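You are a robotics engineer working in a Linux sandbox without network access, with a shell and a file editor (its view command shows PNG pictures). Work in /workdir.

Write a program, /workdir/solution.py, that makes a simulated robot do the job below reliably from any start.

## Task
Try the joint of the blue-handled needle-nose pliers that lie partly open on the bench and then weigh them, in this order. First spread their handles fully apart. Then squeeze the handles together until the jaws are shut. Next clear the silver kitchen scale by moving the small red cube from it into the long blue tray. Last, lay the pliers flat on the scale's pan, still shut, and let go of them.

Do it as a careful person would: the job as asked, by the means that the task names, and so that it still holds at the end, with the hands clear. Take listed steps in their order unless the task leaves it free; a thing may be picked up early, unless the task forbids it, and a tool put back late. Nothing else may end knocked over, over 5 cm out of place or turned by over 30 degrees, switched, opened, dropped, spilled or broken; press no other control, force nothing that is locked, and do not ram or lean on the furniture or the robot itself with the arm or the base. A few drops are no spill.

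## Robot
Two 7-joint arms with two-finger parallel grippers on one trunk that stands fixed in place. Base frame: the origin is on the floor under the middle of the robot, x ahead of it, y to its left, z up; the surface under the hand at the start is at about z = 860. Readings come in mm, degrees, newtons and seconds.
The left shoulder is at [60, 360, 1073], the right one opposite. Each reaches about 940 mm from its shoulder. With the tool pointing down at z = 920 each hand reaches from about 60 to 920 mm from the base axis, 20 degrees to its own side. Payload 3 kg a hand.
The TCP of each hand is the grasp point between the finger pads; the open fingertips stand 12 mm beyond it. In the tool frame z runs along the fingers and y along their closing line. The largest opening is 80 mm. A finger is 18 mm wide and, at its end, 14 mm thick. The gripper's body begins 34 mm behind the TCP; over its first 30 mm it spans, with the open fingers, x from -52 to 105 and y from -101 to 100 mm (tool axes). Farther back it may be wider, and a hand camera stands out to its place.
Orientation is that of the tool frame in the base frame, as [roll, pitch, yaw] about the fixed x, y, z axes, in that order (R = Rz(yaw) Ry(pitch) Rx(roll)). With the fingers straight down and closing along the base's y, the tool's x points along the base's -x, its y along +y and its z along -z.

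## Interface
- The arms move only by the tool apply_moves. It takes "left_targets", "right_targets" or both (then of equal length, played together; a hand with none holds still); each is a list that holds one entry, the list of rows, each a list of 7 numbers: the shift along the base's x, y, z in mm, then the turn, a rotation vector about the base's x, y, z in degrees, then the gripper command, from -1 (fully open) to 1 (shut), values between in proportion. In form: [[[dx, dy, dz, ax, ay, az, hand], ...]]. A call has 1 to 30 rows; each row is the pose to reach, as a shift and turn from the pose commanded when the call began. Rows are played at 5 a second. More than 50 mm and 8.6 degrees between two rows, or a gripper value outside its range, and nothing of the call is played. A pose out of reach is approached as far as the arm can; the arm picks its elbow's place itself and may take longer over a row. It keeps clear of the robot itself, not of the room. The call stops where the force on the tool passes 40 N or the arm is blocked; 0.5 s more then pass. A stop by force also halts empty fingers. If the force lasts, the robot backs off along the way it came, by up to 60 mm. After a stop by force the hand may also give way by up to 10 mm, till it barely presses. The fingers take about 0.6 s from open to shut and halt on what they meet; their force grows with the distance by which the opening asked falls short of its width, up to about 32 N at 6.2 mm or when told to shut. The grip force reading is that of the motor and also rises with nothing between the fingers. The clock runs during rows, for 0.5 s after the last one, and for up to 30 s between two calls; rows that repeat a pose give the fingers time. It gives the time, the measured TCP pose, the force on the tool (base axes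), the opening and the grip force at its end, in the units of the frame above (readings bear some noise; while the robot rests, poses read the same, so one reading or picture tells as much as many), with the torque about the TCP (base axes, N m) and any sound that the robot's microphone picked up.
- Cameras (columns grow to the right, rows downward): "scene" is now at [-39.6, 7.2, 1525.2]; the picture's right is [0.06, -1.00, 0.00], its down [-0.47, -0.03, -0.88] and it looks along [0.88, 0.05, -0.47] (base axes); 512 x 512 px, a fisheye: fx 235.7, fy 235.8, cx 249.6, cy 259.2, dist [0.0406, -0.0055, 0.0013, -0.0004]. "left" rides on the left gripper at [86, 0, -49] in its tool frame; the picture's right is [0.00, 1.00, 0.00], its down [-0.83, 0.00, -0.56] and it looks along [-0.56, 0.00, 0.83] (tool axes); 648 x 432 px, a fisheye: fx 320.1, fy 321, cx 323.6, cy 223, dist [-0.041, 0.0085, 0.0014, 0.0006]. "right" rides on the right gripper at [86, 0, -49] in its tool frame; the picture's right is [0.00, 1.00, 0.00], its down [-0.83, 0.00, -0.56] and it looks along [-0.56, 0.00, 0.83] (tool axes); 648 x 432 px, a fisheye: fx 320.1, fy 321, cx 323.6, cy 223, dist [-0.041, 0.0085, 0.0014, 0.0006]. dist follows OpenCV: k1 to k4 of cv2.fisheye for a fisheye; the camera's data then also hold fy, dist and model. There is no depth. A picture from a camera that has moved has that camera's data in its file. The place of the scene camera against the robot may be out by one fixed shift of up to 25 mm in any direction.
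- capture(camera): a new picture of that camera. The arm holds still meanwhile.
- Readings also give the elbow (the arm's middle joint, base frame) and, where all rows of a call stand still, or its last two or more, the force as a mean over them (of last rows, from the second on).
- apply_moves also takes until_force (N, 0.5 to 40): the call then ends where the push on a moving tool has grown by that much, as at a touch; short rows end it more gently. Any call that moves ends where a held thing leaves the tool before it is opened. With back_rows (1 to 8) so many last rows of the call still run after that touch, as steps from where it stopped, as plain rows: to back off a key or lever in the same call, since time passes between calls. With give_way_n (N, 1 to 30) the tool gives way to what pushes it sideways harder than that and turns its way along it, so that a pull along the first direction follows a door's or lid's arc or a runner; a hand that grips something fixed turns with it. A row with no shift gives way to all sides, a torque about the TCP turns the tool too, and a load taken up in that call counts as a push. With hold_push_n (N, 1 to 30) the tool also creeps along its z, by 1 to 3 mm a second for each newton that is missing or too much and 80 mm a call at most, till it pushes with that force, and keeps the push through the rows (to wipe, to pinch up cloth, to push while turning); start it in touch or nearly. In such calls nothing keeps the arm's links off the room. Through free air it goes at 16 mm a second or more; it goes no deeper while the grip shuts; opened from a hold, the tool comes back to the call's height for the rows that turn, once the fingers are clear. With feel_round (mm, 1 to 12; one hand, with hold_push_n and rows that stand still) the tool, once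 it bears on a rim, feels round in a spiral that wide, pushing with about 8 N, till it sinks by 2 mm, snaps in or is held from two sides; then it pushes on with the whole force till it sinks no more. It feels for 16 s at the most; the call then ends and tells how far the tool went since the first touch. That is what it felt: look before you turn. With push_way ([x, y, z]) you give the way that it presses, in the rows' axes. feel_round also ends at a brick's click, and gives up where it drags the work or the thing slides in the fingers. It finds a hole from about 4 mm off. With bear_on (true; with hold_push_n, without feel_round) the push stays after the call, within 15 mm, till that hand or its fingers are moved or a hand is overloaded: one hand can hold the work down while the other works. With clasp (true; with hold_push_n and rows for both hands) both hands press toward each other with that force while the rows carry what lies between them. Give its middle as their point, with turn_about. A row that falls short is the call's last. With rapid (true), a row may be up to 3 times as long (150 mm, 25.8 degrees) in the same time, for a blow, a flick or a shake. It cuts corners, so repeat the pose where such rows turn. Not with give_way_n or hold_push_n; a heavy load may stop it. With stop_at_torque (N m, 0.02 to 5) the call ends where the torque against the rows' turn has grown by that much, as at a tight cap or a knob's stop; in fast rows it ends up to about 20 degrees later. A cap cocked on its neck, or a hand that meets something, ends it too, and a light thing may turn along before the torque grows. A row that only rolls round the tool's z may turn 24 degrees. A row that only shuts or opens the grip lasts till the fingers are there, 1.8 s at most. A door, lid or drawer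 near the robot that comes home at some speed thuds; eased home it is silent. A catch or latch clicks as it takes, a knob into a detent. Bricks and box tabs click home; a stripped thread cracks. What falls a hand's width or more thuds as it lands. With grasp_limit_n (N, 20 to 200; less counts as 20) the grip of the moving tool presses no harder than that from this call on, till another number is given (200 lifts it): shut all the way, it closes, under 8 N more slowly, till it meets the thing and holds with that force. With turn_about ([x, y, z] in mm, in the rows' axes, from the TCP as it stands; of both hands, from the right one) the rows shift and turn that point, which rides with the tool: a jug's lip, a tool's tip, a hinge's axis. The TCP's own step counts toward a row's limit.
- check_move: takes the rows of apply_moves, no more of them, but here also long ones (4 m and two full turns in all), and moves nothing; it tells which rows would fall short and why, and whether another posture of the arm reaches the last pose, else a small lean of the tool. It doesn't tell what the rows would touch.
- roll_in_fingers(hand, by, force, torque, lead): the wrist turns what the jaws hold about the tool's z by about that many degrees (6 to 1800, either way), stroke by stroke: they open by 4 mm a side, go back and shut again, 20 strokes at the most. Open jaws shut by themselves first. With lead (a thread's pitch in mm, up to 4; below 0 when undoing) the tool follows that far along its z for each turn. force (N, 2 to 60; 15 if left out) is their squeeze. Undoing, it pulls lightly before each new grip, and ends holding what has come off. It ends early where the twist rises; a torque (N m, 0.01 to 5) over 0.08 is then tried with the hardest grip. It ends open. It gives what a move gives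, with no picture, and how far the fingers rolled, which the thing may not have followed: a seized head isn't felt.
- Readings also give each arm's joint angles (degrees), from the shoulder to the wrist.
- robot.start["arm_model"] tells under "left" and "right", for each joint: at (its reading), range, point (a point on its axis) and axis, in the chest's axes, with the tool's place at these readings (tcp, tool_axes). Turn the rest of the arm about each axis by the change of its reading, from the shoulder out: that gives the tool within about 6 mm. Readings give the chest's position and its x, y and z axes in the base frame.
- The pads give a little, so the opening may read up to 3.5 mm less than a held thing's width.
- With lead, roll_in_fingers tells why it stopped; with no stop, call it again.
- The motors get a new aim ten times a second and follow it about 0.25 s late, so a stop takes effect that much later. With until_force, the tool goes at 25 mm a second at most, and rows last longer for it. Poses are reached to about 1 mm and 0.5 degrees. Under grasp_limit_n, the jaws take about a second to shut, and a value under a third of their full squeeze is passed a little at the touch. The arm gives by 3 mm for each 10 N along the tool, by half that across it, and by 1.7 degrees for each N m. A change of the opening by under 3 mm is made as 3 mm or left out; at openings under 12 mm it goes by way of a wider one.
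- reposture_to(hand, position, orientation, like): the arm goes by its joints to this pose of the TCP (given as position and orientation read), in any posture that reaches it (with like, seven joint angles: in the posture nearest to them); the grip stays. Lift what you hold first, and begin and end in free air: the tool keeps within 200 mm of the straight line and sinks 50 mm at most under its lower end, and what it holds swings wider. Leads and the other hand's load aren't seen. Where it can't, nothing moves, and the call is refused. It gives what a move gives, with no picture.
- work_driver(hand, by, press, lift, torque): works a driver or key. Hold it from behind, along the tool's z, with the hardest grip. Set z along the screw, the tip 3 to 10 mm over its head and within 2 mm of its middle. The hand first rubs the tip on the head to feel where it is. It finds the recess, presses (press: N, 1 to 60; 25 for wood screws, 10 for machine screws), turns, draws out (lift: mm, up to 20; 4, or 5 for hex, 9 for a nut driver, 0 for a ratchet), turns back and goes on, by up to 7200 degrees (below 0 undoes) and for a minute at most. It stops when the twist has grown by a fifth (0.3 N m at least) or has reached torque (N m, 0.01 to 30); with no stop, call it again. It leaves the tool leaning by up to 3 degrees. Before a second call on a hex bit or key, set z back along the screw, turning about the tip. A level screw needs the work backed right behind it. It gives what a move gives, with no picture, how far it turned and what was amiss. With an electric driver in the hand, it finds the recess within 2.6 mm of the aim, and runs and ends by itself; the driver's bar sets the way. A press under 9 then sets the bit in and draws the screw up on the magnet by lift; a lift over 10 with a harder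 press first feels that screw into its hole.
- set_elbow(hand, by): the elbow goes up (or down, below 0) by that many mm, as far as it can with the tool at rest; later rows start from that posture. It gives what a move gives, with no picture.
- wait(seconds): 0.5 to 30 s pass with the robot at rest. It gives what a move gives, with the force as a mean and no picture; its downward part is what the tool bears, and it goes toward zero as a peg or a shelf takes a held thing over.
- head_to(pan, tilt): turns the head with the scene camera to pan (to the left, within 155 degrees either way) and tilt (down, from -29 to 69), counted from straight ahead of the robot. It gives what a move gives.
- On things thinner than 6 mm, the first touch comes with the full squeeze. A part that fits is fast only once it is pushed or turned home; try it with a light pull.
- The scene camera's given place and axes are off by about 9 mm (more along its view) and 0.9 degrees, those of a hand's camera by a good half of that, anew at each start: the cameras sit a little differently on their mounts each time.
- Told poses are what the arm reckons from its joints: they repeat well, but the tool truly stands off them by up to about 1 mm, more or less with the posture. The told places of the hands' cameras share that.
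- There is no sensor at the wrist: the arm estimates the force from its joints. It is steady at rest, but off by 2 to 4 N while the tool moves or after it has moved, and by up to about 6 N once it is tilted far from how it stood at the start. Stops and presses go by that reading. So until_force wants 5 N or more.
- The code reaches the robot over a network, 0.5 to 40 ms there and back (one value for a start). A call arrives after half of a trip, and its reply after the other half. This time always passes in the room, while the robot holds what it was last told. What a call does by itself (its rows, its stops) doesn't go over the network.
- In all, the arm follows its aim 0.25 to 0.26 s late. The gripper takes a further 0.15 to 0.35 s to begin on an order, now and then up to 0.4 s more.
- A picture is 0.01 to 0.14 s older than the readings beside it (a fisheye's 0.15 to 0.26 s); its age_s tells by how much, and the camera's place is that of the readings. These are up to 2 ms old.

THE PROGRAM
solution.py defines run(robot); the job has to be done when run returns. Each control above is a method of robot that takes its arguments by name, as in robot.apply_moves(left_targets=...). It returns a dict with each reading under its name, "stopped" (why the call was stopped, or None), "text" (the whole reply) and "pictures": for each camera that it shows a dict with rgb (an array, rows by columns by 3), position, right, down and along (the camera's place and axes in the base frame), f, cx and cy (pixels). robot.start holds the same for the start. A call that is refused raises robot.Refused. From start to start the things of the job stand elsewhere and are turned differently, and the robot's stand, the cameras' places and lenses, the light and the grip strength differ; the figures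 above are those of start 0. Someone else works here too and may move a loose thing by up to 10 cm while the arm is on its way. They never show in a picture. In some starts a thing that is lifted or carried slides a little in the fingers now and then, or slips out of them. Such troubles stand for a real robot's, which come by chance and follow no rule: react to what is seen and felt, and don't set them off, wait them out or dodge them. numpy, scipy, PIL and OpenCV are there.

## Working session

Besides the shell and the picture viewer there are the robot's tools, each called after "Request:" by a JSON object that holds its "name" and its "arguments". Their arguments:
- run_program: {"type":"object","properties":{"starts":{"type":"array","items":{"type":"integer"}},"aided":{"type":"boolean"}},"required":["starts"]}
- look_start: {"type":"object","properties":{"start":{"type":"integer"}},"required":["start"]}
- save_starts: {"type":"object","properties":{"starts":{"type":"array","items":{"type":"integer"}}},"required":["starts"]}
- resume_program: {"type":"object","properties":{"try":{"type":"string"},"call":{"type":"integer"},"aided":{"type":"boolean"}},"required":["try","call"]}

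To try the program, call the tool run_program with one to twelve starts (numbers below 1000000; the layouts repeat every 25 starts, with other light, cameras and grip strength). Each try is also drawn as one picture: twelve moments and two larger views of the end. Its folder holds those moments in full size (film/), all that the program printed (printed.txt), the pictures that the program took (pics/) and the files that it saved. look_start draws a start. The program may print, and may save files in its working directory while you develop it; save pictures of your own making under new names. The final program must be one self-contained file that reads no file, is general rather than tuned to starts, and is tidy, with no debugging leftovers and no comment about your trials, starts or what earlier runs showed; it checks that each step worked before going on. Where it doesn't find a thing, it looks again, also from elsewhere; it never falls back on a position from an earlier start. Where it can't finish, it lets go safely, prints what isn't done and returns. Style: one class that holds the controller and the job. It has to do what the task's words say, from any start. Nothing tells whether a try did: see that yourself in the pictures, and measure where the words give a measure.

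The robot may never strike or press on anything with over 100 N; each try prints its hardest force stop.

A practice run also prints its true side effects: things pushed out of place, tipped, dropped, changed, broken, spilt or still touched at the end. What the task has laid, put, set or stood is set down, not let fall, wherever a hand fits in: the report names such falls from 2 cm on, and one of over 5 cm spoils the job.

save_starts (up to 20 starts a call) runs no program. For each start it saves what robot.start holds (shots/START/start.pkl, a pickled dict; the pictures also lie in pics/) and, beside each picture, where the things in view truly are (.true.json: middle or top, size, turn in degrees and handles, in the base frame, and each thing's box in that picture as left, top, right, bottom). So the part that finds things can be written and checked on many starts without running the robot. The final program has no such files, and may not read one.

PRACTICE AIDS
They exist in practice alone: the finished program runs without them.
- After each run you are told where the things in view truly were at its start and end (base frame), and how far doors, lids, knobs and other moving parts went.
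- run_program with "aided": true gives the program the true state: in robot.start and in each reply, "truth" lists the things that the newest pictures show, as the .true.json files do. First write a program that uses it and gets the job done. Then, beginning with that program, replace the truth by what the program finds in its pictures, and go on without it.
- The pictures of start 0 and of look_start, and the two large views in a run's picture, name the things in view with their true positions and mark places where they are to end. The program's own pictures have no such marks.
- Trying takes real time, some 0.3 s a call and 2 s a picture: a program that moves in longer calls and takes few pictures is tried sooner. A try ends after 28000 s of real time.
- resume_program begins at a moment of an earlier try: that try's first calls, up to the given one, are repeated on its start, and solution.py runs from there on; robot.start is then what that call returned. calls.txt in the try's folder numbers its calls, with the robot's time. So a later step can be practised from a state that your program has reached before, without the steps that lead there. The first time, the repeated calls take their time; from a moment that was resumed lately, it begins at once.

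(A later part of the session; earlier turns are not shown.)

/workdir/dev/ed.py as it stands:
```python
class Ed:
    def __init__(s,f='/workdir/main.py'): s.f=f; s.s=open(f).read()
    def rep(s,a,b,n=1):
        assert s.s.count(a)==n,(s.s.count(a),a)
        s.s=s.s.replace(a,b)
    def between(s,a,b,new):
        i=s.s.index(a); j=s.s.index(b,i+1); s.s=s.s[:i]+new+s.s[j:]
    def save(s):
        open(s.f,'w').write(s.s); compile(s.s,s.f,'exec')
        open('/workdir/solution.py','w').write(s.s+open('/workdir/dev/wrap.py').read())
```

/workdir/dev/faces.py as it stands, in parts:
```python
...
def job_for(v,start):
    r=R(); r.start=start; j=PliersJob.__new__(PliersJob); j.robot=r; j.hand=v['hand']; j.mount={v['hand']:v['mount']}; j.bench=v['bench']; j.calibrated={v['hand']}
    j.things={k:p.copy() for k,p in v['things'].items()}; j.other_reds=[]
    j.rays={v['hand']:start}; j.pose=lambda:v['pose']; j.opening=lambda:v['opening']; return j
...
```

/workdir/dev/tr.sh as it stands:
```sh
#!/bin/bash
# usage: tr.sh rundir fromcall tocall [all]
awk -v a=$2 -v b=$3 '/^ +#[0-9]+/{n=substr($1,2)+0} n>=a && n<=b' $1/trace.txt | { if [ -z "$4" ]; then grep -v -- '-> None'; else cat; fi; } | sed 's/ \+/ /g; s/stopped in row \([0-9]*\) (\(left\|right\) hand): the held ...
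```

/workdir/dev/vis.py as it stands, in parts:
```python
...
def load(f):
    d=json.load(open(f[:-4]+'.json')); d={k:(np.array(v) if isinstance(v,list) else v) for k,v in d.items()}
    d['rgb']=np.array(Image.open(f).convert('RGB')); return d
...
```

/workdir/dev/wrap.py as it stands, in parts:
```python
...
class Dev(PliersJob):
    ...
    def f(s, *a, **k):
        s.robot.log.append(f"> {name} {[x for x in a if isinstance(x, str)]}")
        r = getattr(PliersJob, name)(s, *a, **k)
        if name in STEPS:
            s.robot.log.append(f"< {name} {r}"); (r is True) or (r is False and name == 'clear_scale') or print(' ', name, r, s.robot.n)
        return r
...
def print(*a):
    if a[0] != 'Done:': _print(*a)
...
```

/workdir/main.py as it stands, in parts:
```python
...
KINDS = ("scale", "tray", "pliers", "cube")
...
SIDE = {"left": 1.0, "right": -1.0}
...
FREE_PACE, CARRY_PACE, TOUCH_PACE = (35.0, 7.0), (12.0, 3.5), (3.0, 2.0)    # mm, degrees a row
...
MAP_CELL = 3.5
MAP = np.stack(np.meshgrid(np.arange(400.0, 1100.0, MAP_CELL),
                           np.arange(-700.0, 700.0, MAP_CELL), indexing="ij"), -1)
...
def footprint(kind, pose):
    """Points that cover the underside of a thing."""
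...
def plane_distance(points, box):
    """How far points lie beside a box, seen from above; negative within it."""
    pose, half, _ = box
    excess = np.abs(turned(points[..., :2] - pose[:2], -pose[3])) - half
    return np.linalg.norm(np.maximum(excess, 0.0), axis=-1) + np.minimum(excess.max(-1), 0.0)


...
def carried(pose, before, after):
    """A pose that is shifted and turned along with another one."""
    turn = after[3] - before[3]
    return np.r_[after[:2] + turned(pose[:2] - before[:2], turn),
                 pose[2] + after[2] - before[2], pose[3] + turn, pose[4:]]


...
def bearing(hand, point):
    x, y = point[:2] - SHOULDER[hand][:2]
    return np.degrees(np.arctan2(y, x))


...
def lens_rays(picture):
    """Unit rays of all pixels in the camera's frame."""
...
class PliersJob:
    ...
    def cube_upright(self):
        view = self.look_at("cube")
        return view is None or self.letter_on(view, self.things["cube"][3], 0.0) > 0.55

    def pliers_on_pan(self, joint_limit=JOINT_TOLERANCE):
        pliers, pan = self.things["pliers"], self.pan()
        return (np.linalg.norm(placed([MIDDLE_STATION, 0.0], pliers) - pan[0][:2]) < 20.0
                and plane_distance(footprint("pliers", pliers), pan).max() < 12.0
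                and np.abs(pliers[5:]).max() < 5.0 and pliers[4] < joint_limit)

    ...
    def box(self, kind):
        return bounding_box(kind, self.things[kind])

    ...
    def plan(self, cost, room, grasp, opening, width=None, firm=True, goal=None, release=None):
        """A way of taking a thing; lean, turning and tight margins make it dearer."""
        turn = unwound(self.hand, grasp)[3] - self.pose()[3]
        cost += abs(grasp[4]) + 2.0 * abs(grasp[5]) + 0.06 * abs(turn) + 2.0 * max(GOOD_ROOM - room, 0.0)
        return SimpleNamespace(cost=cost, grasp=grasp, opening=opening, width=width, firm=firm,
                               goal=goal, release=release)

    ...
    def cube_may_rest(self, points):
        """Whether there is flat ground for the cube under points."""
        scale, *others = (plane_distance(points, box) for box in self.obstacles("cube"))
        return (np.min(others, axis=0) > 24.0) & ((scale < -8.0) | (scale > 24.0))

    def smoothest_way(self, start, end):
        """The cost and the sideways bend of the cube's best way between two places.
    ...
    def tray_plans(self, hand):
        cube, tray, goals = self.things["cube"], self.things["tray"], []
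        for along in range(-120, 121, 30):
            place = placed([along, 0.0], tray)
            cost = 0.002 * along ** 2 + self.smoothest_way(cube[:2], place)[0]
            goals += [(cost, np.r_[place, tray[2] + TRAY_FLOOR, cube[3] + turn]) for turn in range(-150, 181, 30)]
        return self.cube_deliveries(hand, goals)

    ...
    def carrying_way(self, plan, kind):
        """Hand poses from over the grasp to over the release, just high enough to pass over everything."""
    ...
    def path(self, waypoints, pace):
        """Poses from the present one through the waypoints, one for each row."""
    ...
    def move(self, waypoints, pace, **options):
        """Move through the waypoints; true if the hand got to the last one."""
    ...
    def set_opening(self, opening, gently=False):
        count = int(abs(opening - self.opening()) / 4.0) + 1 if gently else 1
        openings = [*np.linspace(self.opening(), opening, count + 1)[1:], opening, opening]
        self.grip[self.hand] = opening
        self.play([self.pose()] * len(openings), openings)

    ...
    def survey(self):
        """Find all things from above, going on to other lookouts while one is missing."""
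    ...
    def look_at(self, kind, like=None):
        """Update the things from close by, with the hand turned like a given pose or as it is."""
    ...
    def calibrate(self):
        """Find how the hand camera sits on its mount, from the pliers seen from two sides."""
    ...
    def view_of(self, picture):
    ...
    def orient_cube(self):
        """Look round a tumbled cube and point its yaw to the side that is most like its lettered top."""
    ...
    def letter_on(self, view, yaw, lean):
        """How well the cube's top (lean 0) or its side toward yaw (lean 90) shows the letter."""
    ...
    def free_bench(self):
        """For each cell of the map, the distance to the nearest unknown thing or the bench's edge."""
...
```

```bash
cd /workdir && for s in 50 51 54; do grep letter runs/017_start$s/trace.txt | sed 's/  letter yaw//; s/ tilt.*//; s/lean //' | tr '\n' ';'; echo; done; dev/tr.sh runs/017_start51 53 117 | grep -v '^> \(look_at\|survey\|release\|take\)\|^ \(tray\|scale\|gone\|pliers\|letter\)' | sed 's/P\[[^]]*\]//' | cut -c1-150 | head -90; ls runs/017_start51/film
```

```text
 45 0.0 0.12; 44 0.0 0.22; -135 90.0 0.82; -45 90.0 0.36; 135 90.0 0.24; -135 90.0 0.84; 44 90.0 0.24; 134 90.0 0.25; 45 90.0 0.21; -45 90.0 0.29; -135 0.0 0.91; -165 0.0 0.91;
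 46 0.0 0.14; 46 0.0 0.15; -133 90.0 0.86; -43 90.0 0.29; 137 90.0 0.17; -133 90.0 0.79; 47 90.0 0.18; 137 90.0 0.18; 47 90.0 0.22; -43 90.0 0.18; -137 0.0 0.92; -106 0.0 0.93;
 15 0.0 0.12; 15 0.0 0.20; -165 90.0 0.66; -75 90.0 0.33; 105 90.0 0.29; -165 90.0 0.76; 15 90.0 0.22; 105 90.0 0.15; 14 90.0 0.21; -76 90.0 0.13; -165 0.0 0.89; 166 0.0 0.89;
 #54 t85.2 2r [745.8 199.1 978.1] [179.8 0.0 -179.9] F[-1.2 0.0 -1.4] op79.9 gf0.1  C[761 199 878 -44]
 cube 1 True [ 760.4 199.5 878 -313.6] err [-0.6 0.5 -0 0.4] 1.00/1.00
> stand_cube_up []
 #56 t88.3 13r [753.3 169.6 977.8] [-179.7 8.1 -103.0] F[0.6 1.7 -0.6] op79.9 gf0.0  C[761 199 878 -44]
 cube 1 True [ 760.8 198.1 878 -313.2] err [-0.2 -0.9 -0 0.8] 1.00/1.00
 #58 t91.8 14r [731.1 204.8 978.1] [-179.9 8.1 166.9] F[1.3 0.6 -1.1] op79.9 gf0.0  C[761 199 878 -44]
 cube 1 True [ 760.1 200.5 878 -313.3] err [-0.9 1.5 -0 0.7] 1.00/1.00
 #60 t95.2 14r [766.5 230.2 977.8] [179.9 7.9 77.5] F[-0.8 0.1 0.1] op79.9 gf0.0  C[761 199 878 -44]
 cube 1 True [ 761.8 199.9 878 -313.3] err [ 0.8 0.9 -0 0.7] 1.00/1.00
 #62 t98.6 14r [792.2 193.7 978.4] [179.9 7.9 -13.0] F[-0.1 -1.1 0.2] op79.9 gf0.1  C[761 199 878 -44]
 cube 1 True [ 761.8 198.2 878 -313.4] err [ 0.8 -0.8 -0 0.6] 1.00/1.00
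 plan rolling_plans 0.2s cost 48.6 grasp [ 758.9 195.1 898.8 -493.4 -45 0 ] op 58 w 30.0 goal [ 761.8 198.2 878 -493.4] rel [ 763.5 200 898.7 -493.4 2
 #65 t101.4 11r [743.2 178.2 978.3] [179.8 -24.1 46.8] F[1.5 0.8 -1.4] op79.9 gf0.0  C[761 199 878 -44]
 cube 1 True [ 762 199.4 878 -494.2] err [ 1 0.4 -0 -0.2] 1.00/1.00
 plan rolling_plans 0.2s cost 45.1 grasp [ 759 196.3 898.8 -494.2 -45 0 ] op 58 w 30.0 goal [ 762 199.4 878 -494.2] rel [ 763.7 201.2 898.7 -494.2 25 
> transfer ['cube']
 #68 t102.8 4r [758.7 196.1 958.3] [-179.8 -44.9 45.7] F[0.3 -0.4 -1.4] op58.1 gf0.0  C[761 199 878 -44]
 #69 t105.5 11r [759.1 196.5 929.0] [-179.8 -44.8 45.7] F[1.6 -0.1 0.4] op58.1 gf0.0  C[761 199 878 -44]
 #71 t108.5 12r [759.1 196.2 898.9] [-179.8 -44.8 45.7] F[1.6 0.8 -1.1] op58.1 gf0.1  C[761 199 878 -44]
 #72 t111.1 10r [759.1 196.3 899.1] [180.0 -44.9 45.8] F[2.9 -0.2 -1.0] op30.0 gf0.2  C[761 199 878 -44]
 #73 t112.6 3r [759.1 196.3 899.1] [180.0 -44.9 45.8] F[2.8 -0.2 -1.0] op30.0 gf31.5  C[761 199 878 -44]
 #74 t113.8 3r [759.2 196.4 913.8] [180.0 -44.9 45.8] F[3.4 -0.9 -2.9] op30.0 gf32.1  C[761 199 893 -44]
 #75 t115.5 6r [759.6 197.4 914.1] [179.9 -27.9 45.7] F[0.4 0.1 -2.8] op30.0 gf32.0  C[761 198 889 -44]
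 #76 t117.4 7r [761.9 198.8 913.2] [-179.8 -9.6 45.9] F[-0.7 0.9 -0.8] op30.0 gf32.0  C[761 198 886 -44]
 #77 t119.1 6r [762.1 200.1 914.3] [179.9 7.1 45.9] F[0.0 1.0 -1.3] op30.0 gf32.2  C[760 198 887 -44]
 #78 t121.0 7r [763.7 201.7 913.3] [-179.8 25.2 45.8] F[0.9 0.4 1.3] op30.0 gf31.8  C[760 198 889 -44]
 #79 t122.8 9r [764.2 201.3 902.0] [-179.9 25.1 45.8] F[-2.1 -0.7 1.9] op30.0 gf32.0 TOUCH@7  C[761 198 878 -44]
 #80 t123.9 5r [764.2 201.4 902.0] [-179.9 25.1 45.8] F[-2.4 -1.8 2.2] op30.0 gf32.2 TOUCH@3  C[761 198 878 -44]
 #81 t125.6 6r [764.1 201.4 901.9] [-179.9 25.1 45.8] F[-2.5 -1.7 2.0] op43.7 gf0.1  C[764 200 878 -47]
 #82 t127.7 8r [764.1 201.4 971.8] [-179.9 25.1 45.8] F[-1.0 -1.4 1.0] op43.7 gf0.1  C[764 200 878 -47]
 #83 t132.4 21r [640.1 -0.1 1199.6] [-179.9 0.1 -179.9] F[0.4 -0.5 0.3] op79.5 gf0.1  C[764 200 878 -47]
 cube 1 True [ 761.8 198.5 878 -136.1] err [-2.2 -1.5 -0 0.9] 1.00/1.00
< stand_cube_up None
< clear_scale False
> clear_scale []
 #85 t135.4 11r [746.9 198.7 978.7] [-179.8 0.0 -179.9] F[0.8 0.3 0.8] op79.5 gf0.0  C[764 200 878 -47]
 cube 1 True [ 763.1 200.2 878 -136.8] err [-0.9 0.2 -0 0.2] 1.00/1.00
 plan tray_plans 7.6s cost 173.5 grasp [761.7 201.7 898.4 -46.8 20 0 ] op 58 w 30.0 goal [ 675.6 -222.5 863 -106.8] rel [ 673.6 -221.9 878.9 -16.8 20 
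 #88 t141.6 8r [742.2 222.3 977.8] [179.9 8.1 133.4] F[-0.1 -0.6 -2.0] op79.5 gf0.1  C[764 200 878 -47]
 cube 1 True [ 763.9 200.5 878 -136.1] err [-0.1 0.5 -0 0.9] 1.00/1.00
 plan tray_plans 7.5s cost 171.1 grasp [762.5 202 898.4 -46.1 20 0 ] op 58 w 30.0 goal [ 675.6 -222.5 863 -106.1] rel [ 673.6 -222 878.9 -16.1 20 0 ]
> transfer ['cube' 'tray']
 #91 t146.9 3r [762.5 202.3 958.1] [179.8 19.9 133.9] F[0.5 0.7 -0.6] op57.7 gf0.0  C[764 200 878 -47]
 #92 t149.6 11r [762.5 201.9 928.5] [179.8 19.8 133.9] F[0.9 0.7 1.7] op57.7 gf0.2  C[764 200 878 -47]
 #94 t152.6 12r [762.5 202.2 898.0] [-179.8 20.2 134.1] F[0.3 -0.2 0.5] op57.7 gf0.1  C[764 200 878 -47]
 #95 t155.1 9r [762.6 202.1 898.0] [-179.8 20.2 134.1] F[0.4 -0.1 0.4] op30.0 gf1.1  C[765 200 878 -46]
 #96 t156.6 3r [762.6 202.2 898.0] [-179.8 20.2 134.1] F[0.3 -0.1 0.5] op30.0 gf32.1  C[765 200 878 -46]
 #97 t157.7 3r [762.3 201.7 920.7] [-179.8 20.2 133.6] F[1.0 0.3 -3.6] op30.0 gf31.7  C[764 200 901 -46]
 #98 t159.2 5r [751.5 161.8 921.1] [179.9 20.0 137.7] F[2.6 1.9 -1.0] op30.0 gf32.8  C[754 160 901 -42]
 #99 t160.7 5r [740.3 120.6 920.3] [-179.9 20.0 141.5] F[-0.2 -1.2 -0.7] op30.0 gf32.1  C[742 119 900 -38]
 #100 t162.2 5r [729.4 80.9 920.4] [179.9 19.8 145.2] F[1.0 0.7 -1.8] op30.0 gf31.9  C[732 79 900 -35]
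 #101 t163.7 5r [718.0 39.9 919.9] [179.8 20.2 148.5] F[1.7 0.9 -2.4] op30.0 gf32.2  C[720 38 900 -31]
 #102 t165.2 5r [711.4 2.0 920.5] [-179.9 19.8 151.4] F[0.5 1.2 -2.2] op30.0 gf32.2  C[714 1 900 -29]
 #103 t166.7 5r [704.9 -34.7 920.7] [-180.0 20.0 153.1] F[0.5 1.2 -1.1] op30.0 gf31.9  C[707 -36 900 -27]
 #104 t168.2 5r [699.0 -71.6 920.2] [-179.9 20.0 155.2] F[-0.2 2.4 -0.5] op30.0 gf32.0  C[702 -73 900 -25]
 #105 t169.8 5r [693.1 -110.4 919.9] [-179.9 20.1 157.7] F[0.4 1.0 -1.0] op30.0 gf32.5  C[ 695 -111 900 -22]
 #106 t171.3 5r [686.5 -147.1 921.0] [179.8 19.9 159.4] F[1.5 1.9 -1.7] op30.0 gf31.9  C[ 689 -148 901 -20]
 #107 t172.8 5r [679.4 -184.4 920.0] [-180.0 20.0 162.1] F[0.1 1.4 -1.0] op30.0 gf31.6  C[ 682 -185 900 -18]
 #108 t174.3 5r [673.7 -221.6 920.4] [179.9 20.3 163.8] F[1.2 3.0 -1.0] op30.0 gf31.9  C[ 676 -223 900 -16]
 #110 t177.9 16r [674.1 -221.7 884.1] [179.9 20.3 163.8] F[1.4 0.6 -1.2] op30.0 gf32.1 TOUCH@16  C[ 677 -223 864 -16]
 #111 t179.1 4r [674.3 -221.9 884.1] [179.9 20.2 163.8] F[1.9 1.2 0.4] op30.0 gf31.8 TOUCH@3  C[ 677 -223 864 -16]
 #112 t181.0 6r [674.2 -221.9 884.1] [179.9 20.2 163.8] F[1.8 1.3 0.3] op44.0 gf0.0  C[ 677 -223 864 -16]
 #113 t183.1 8r [674.3 -222.0 953.8] [179.9 20.2 163.8] F[1.0 1.2 -0.6] op44.0 gf0.0  C[ 677 -223 864 -16]
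 #114 t186.1 12r [640.0 0.6 1200.1] [-179.9 0.2 -180.0] F[2.0 -0.2 0.5] op79.9 gf0.1  C[ 677 -223 864 -16]
 cube 1 True [ 677 -219.1 863 -106.3] err [-0 3.9 -1 -0.3] 1.00/1.00
< clear_scale False
> clear_scale []
 #116 t188.8 10r [627.1 -185.9 962.8] [180.0 0.2 -180.0] F[1.0 -0.5 -0.7] op79.9 gf0.0  C[ 677 -223 864 -16]
 cube 1 True [ 677.9 -222.9 863 -105.7] err [ 0.9 0.1 -1 0.3] 0.84/1.00
< clear_scale True
00_0s.png
01_16s.png
02_32s.png
03_45s.png
04_62s.png
05_74s.png
06_95s.png
07_108s.png
08_132s.png
09_147s.png
10_173s.png
11_189s.png
```

```bash
cd /workdir && cat > /tmp/e.py <<'E'
import sys; sys.path.insert(0,'dev')
from ed import Ed
e=Ed()
e.rep('''        self.orient_cube()
        if not self.move_cube''','''        if not self.move_cube''')
e.between('''    def cube_upright(self):''','''    def pliers_on_pan(''','')
e.between('''    def orient_cube(self):''','''    def letter_on(''','''    def cube_upright(self):
        """Look for the letter on the cube's top.

        If no view shows it there, the cube's yaw is pointed to the side that is most like it.
        """
        sides = []
        for turn in (0.0, 90.0, -90.0, -180.0):
            yaw = bearing(self.hand, self.things["cube"]) + SIDE[self.hand] * turn
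            view = self.look_at("cube", np.array([0.0, 0.0, 0.0, yaw, 8.0, 0.0]))
            if view is not None:
                cube = self.things["cube"]
                if self.letter_on(view, cube[3], 0.0) > 0.55:
                    return True
                sides += [(self.letter_on(view, side, 90.0), side) for side in cube[3] + np.arange(0, 360, 90)]
        if sides:
            self.things["cube"][3] += 90.0 * round((max(sides)[1] - self.things["cube"][3]) / 90.0)
        return not sides

''')
e.save()
E
python /tmp/e.py; cat > dev/ways.py <<'E'
import sys; sys.path.insert(0,'dev')
from faces import *
from PIL import ImageDraw
out=[]
for d in sorted(p for a in sys.argv[1:] for p in glob.glob('runs/'+a)):
    V=pickle.load(open(d+'/views.pkl','rb'))
    c=[v for v in V if 'cube' in v['things'] and v['things'].get('pliers',[0]*5)[4]<3 and v['things']['cube'][2]>870 and v['opening']>75] or [V[3]]
    v=c[0]; ov=[w for w in V if w['n']<=v['n'] and w['pose'][2]>1190][-1]
    j=job_for(v,lens_rays(v['picture'])); j.pose=lambda:ov['pose']; j.opening=lambda:ov['opening']
    j.overview=j.view_of(ov['picture']); j.overview.things={k:np.array(ov['T'][k]) for k in KINDS}; j.failed_grasps=[]
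    j.pose=lambda:v['pose']; t=time.time(); plans=sorted(j.tray_plans('left'),key=lambda p:p.cost); t=time.time()-t
    free=j.free_bench(); im=np.zeros(free.shape+(3,),np.uint8); im[free>0]=(60,60,0); im[free>=70]=(130,110,60); im[~j.cube_may_rest(MAP)]//=2
    for k,col in zip(KINDS,[(200,200,200),(0,200,220),(60,60,255),(255,0,0)]):
        p=np.rint((footprint(k,j.things[k])[:,:2]-MAP[0,0])/MAP_CELL).astype(int); im[p[:,0],p[:,1]]=col
    I=Image.fromarray(im).resize((800,400),Image.NEAREST); D=ImageDraw.Draw(I); f=lambda p:tuple(((p[:2]-MAP[0,0])/MAP_CELL*2)[::-1])
    if plans:
        p=plans[0]; a,b=j.things['cube'][:2],p.goal[:2]; cost,bend=j.smoothest_way(a,b); D.line([f(a),f((a+b)/2+bend),f(b)],fill=(0,255,0),width=2)
    I=I.crop((150,30,630,330)); ImageDraw.Draw(I).text((2,2),f"{d[5:]} {cost:.0f} {t:.1f}s",fill=(255,255,255)); out.append(np.array(I))
while len(out)%4: out.append(out[0]*0)
Image.fromarray(np.vstack([np.hstack(out[i:i+4]) for i in range(0,len(out),4)])).save('/tmp/a.png')
E
python dev/ways.py '015_*' '011_*'
```

```text
(no output)
```

View /tmp/a.png

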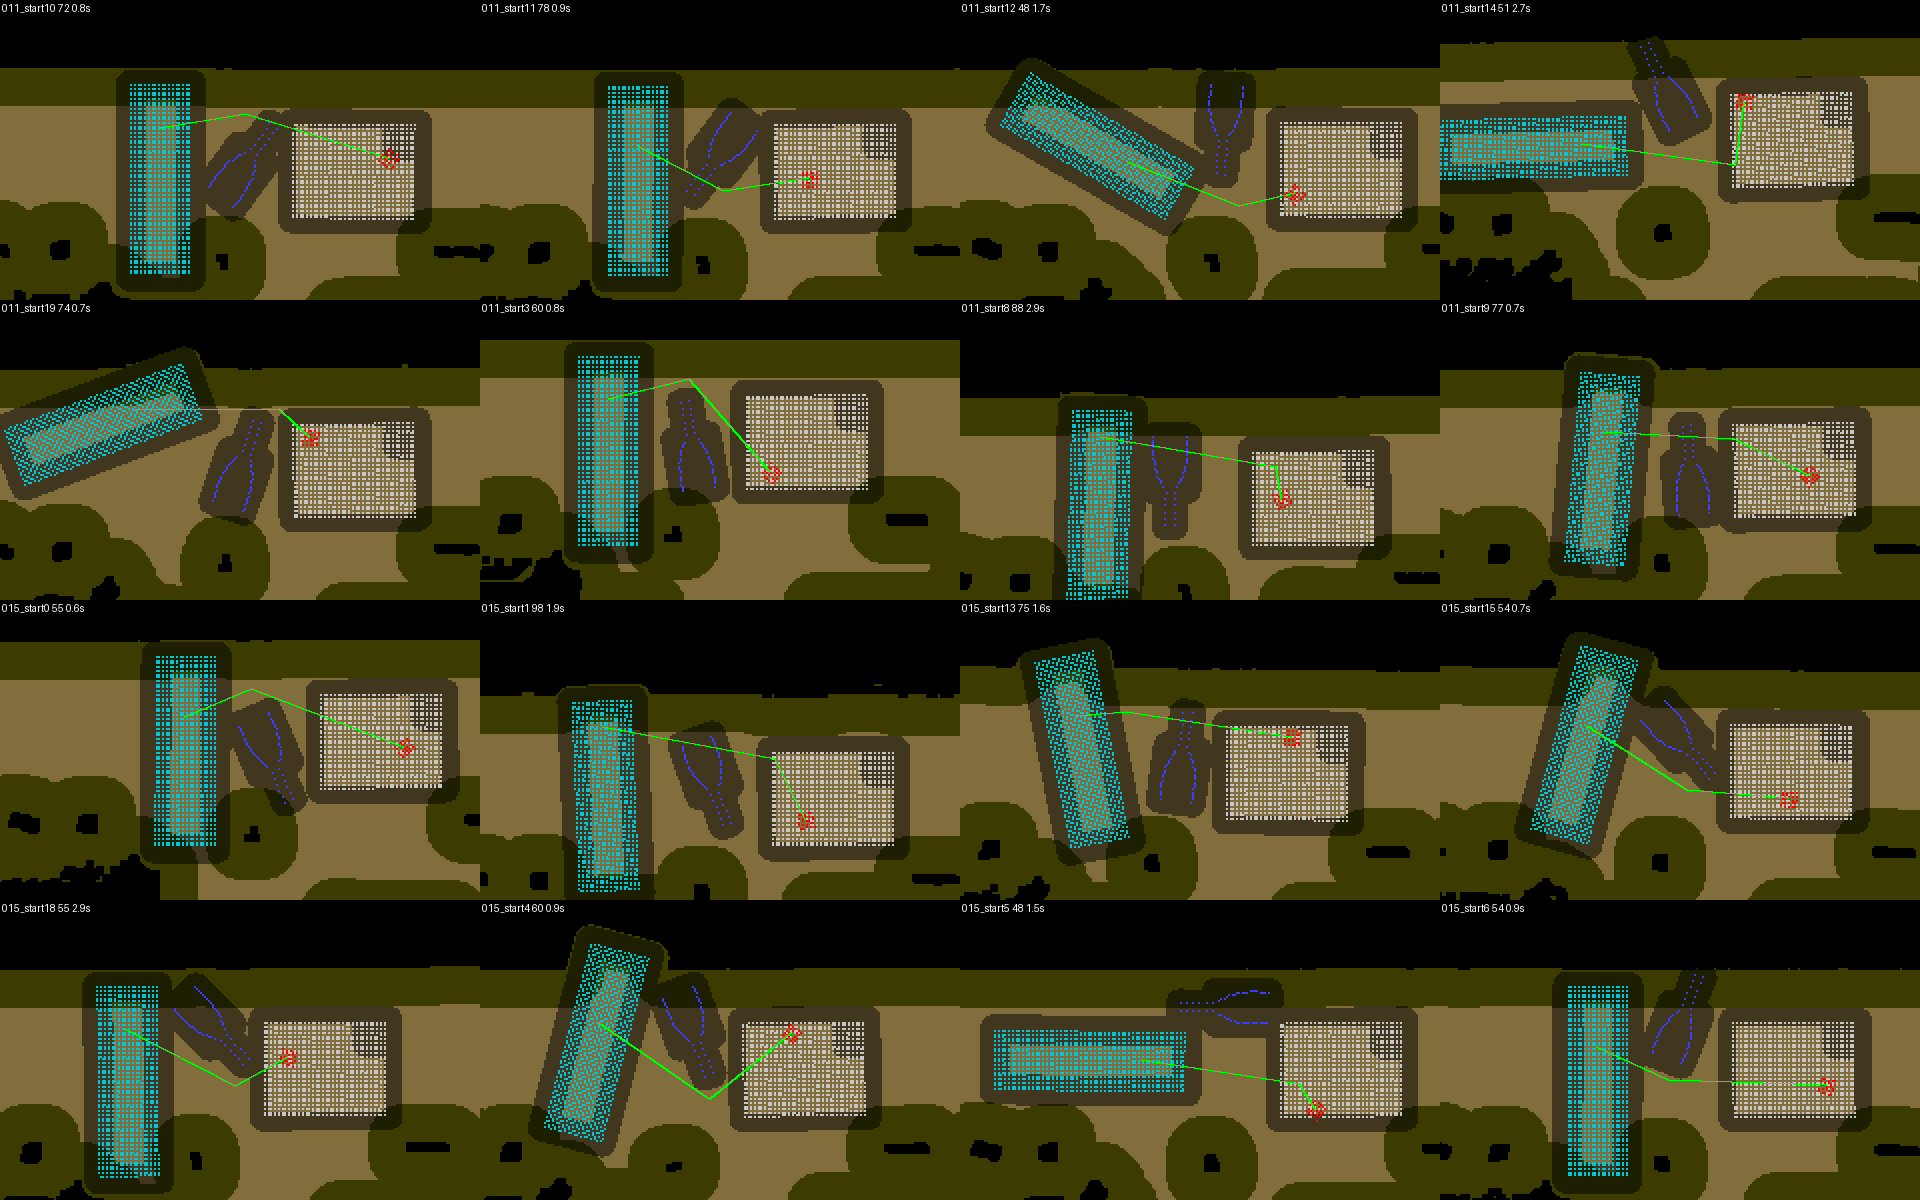

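```bash
cd /workdir && cat > dev/inject3.py <<'E'


# ---- cube-only test with a drop on uneven ground (development only)
class Dev(Dev):
    dropped = False
    def spread_handles(s):
        s.survey(); s.calibrate(); return True
    def squeeze_handles(s): return True
    def weigh_pliers(s): return True
    def check_result(s): print('  rightings', s.rightings); return True
    def carry(s, plan, kind, onto):
        if s.dropped: return super().carry(plan, kind, onto)
        s.dropped = True
        seed = int(abs(s.robot.start['left_position'][0] * 10 + s.robot.start['right_position'][1] * 10)); rng = np.random.default_rng(seed + SALT)
        way = s.carrying_way(plan, kind); way[1, :2] = (way[0, :2] + way[2, :2]) / 2
        poses = s.path(way, (2.0, 5.0)); cubes = np.array([carried(s.things[kind], plan.grasp, p) for p in poses])
        mode = rng.choice(['wall', 'wall', 'pliers', 'pliers', 'scale'])
        dp = np.linalg.norm(cubes[:, None, :2] - footprint('pliers', s.things['pliers'])[:, :2], axis=2).min(1)
        dt = plane_distance(cubes, s.box('tray')); ds = plane_distance(cubes, s.box('scale'))
        if mode == 'pliers' and dp.min() > 12: mode = 'wall'
        ok = {'wall': (dt < 12) & (dt > -17), 'pliers': dp < 12, 'scale': (ds > 0) & (ds < 13)}[mode]
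        k = rng.choice(np.nonzero(ok)[0])
        s.move([way[0], poses[k]], CARRY_PACE); s.set_opening(50.0); s.set_opening(0.0)
        t = s.robot.raw.get('test cube', {})
        print('  injected', mode, round(float({'wall': dt, 'pliers': dp, 'scale': ds}[mode][k])), s.robot.n, cubes[k][:2], s.robot.T.get(kind), t.get('tilt'))
        s.things[kind] = cubes[k]
SALT = 0
E
cat main.py dev/wrap.py dev/inject3.py > solution.py; python -c "import solution"
```

```text
(no output)
```

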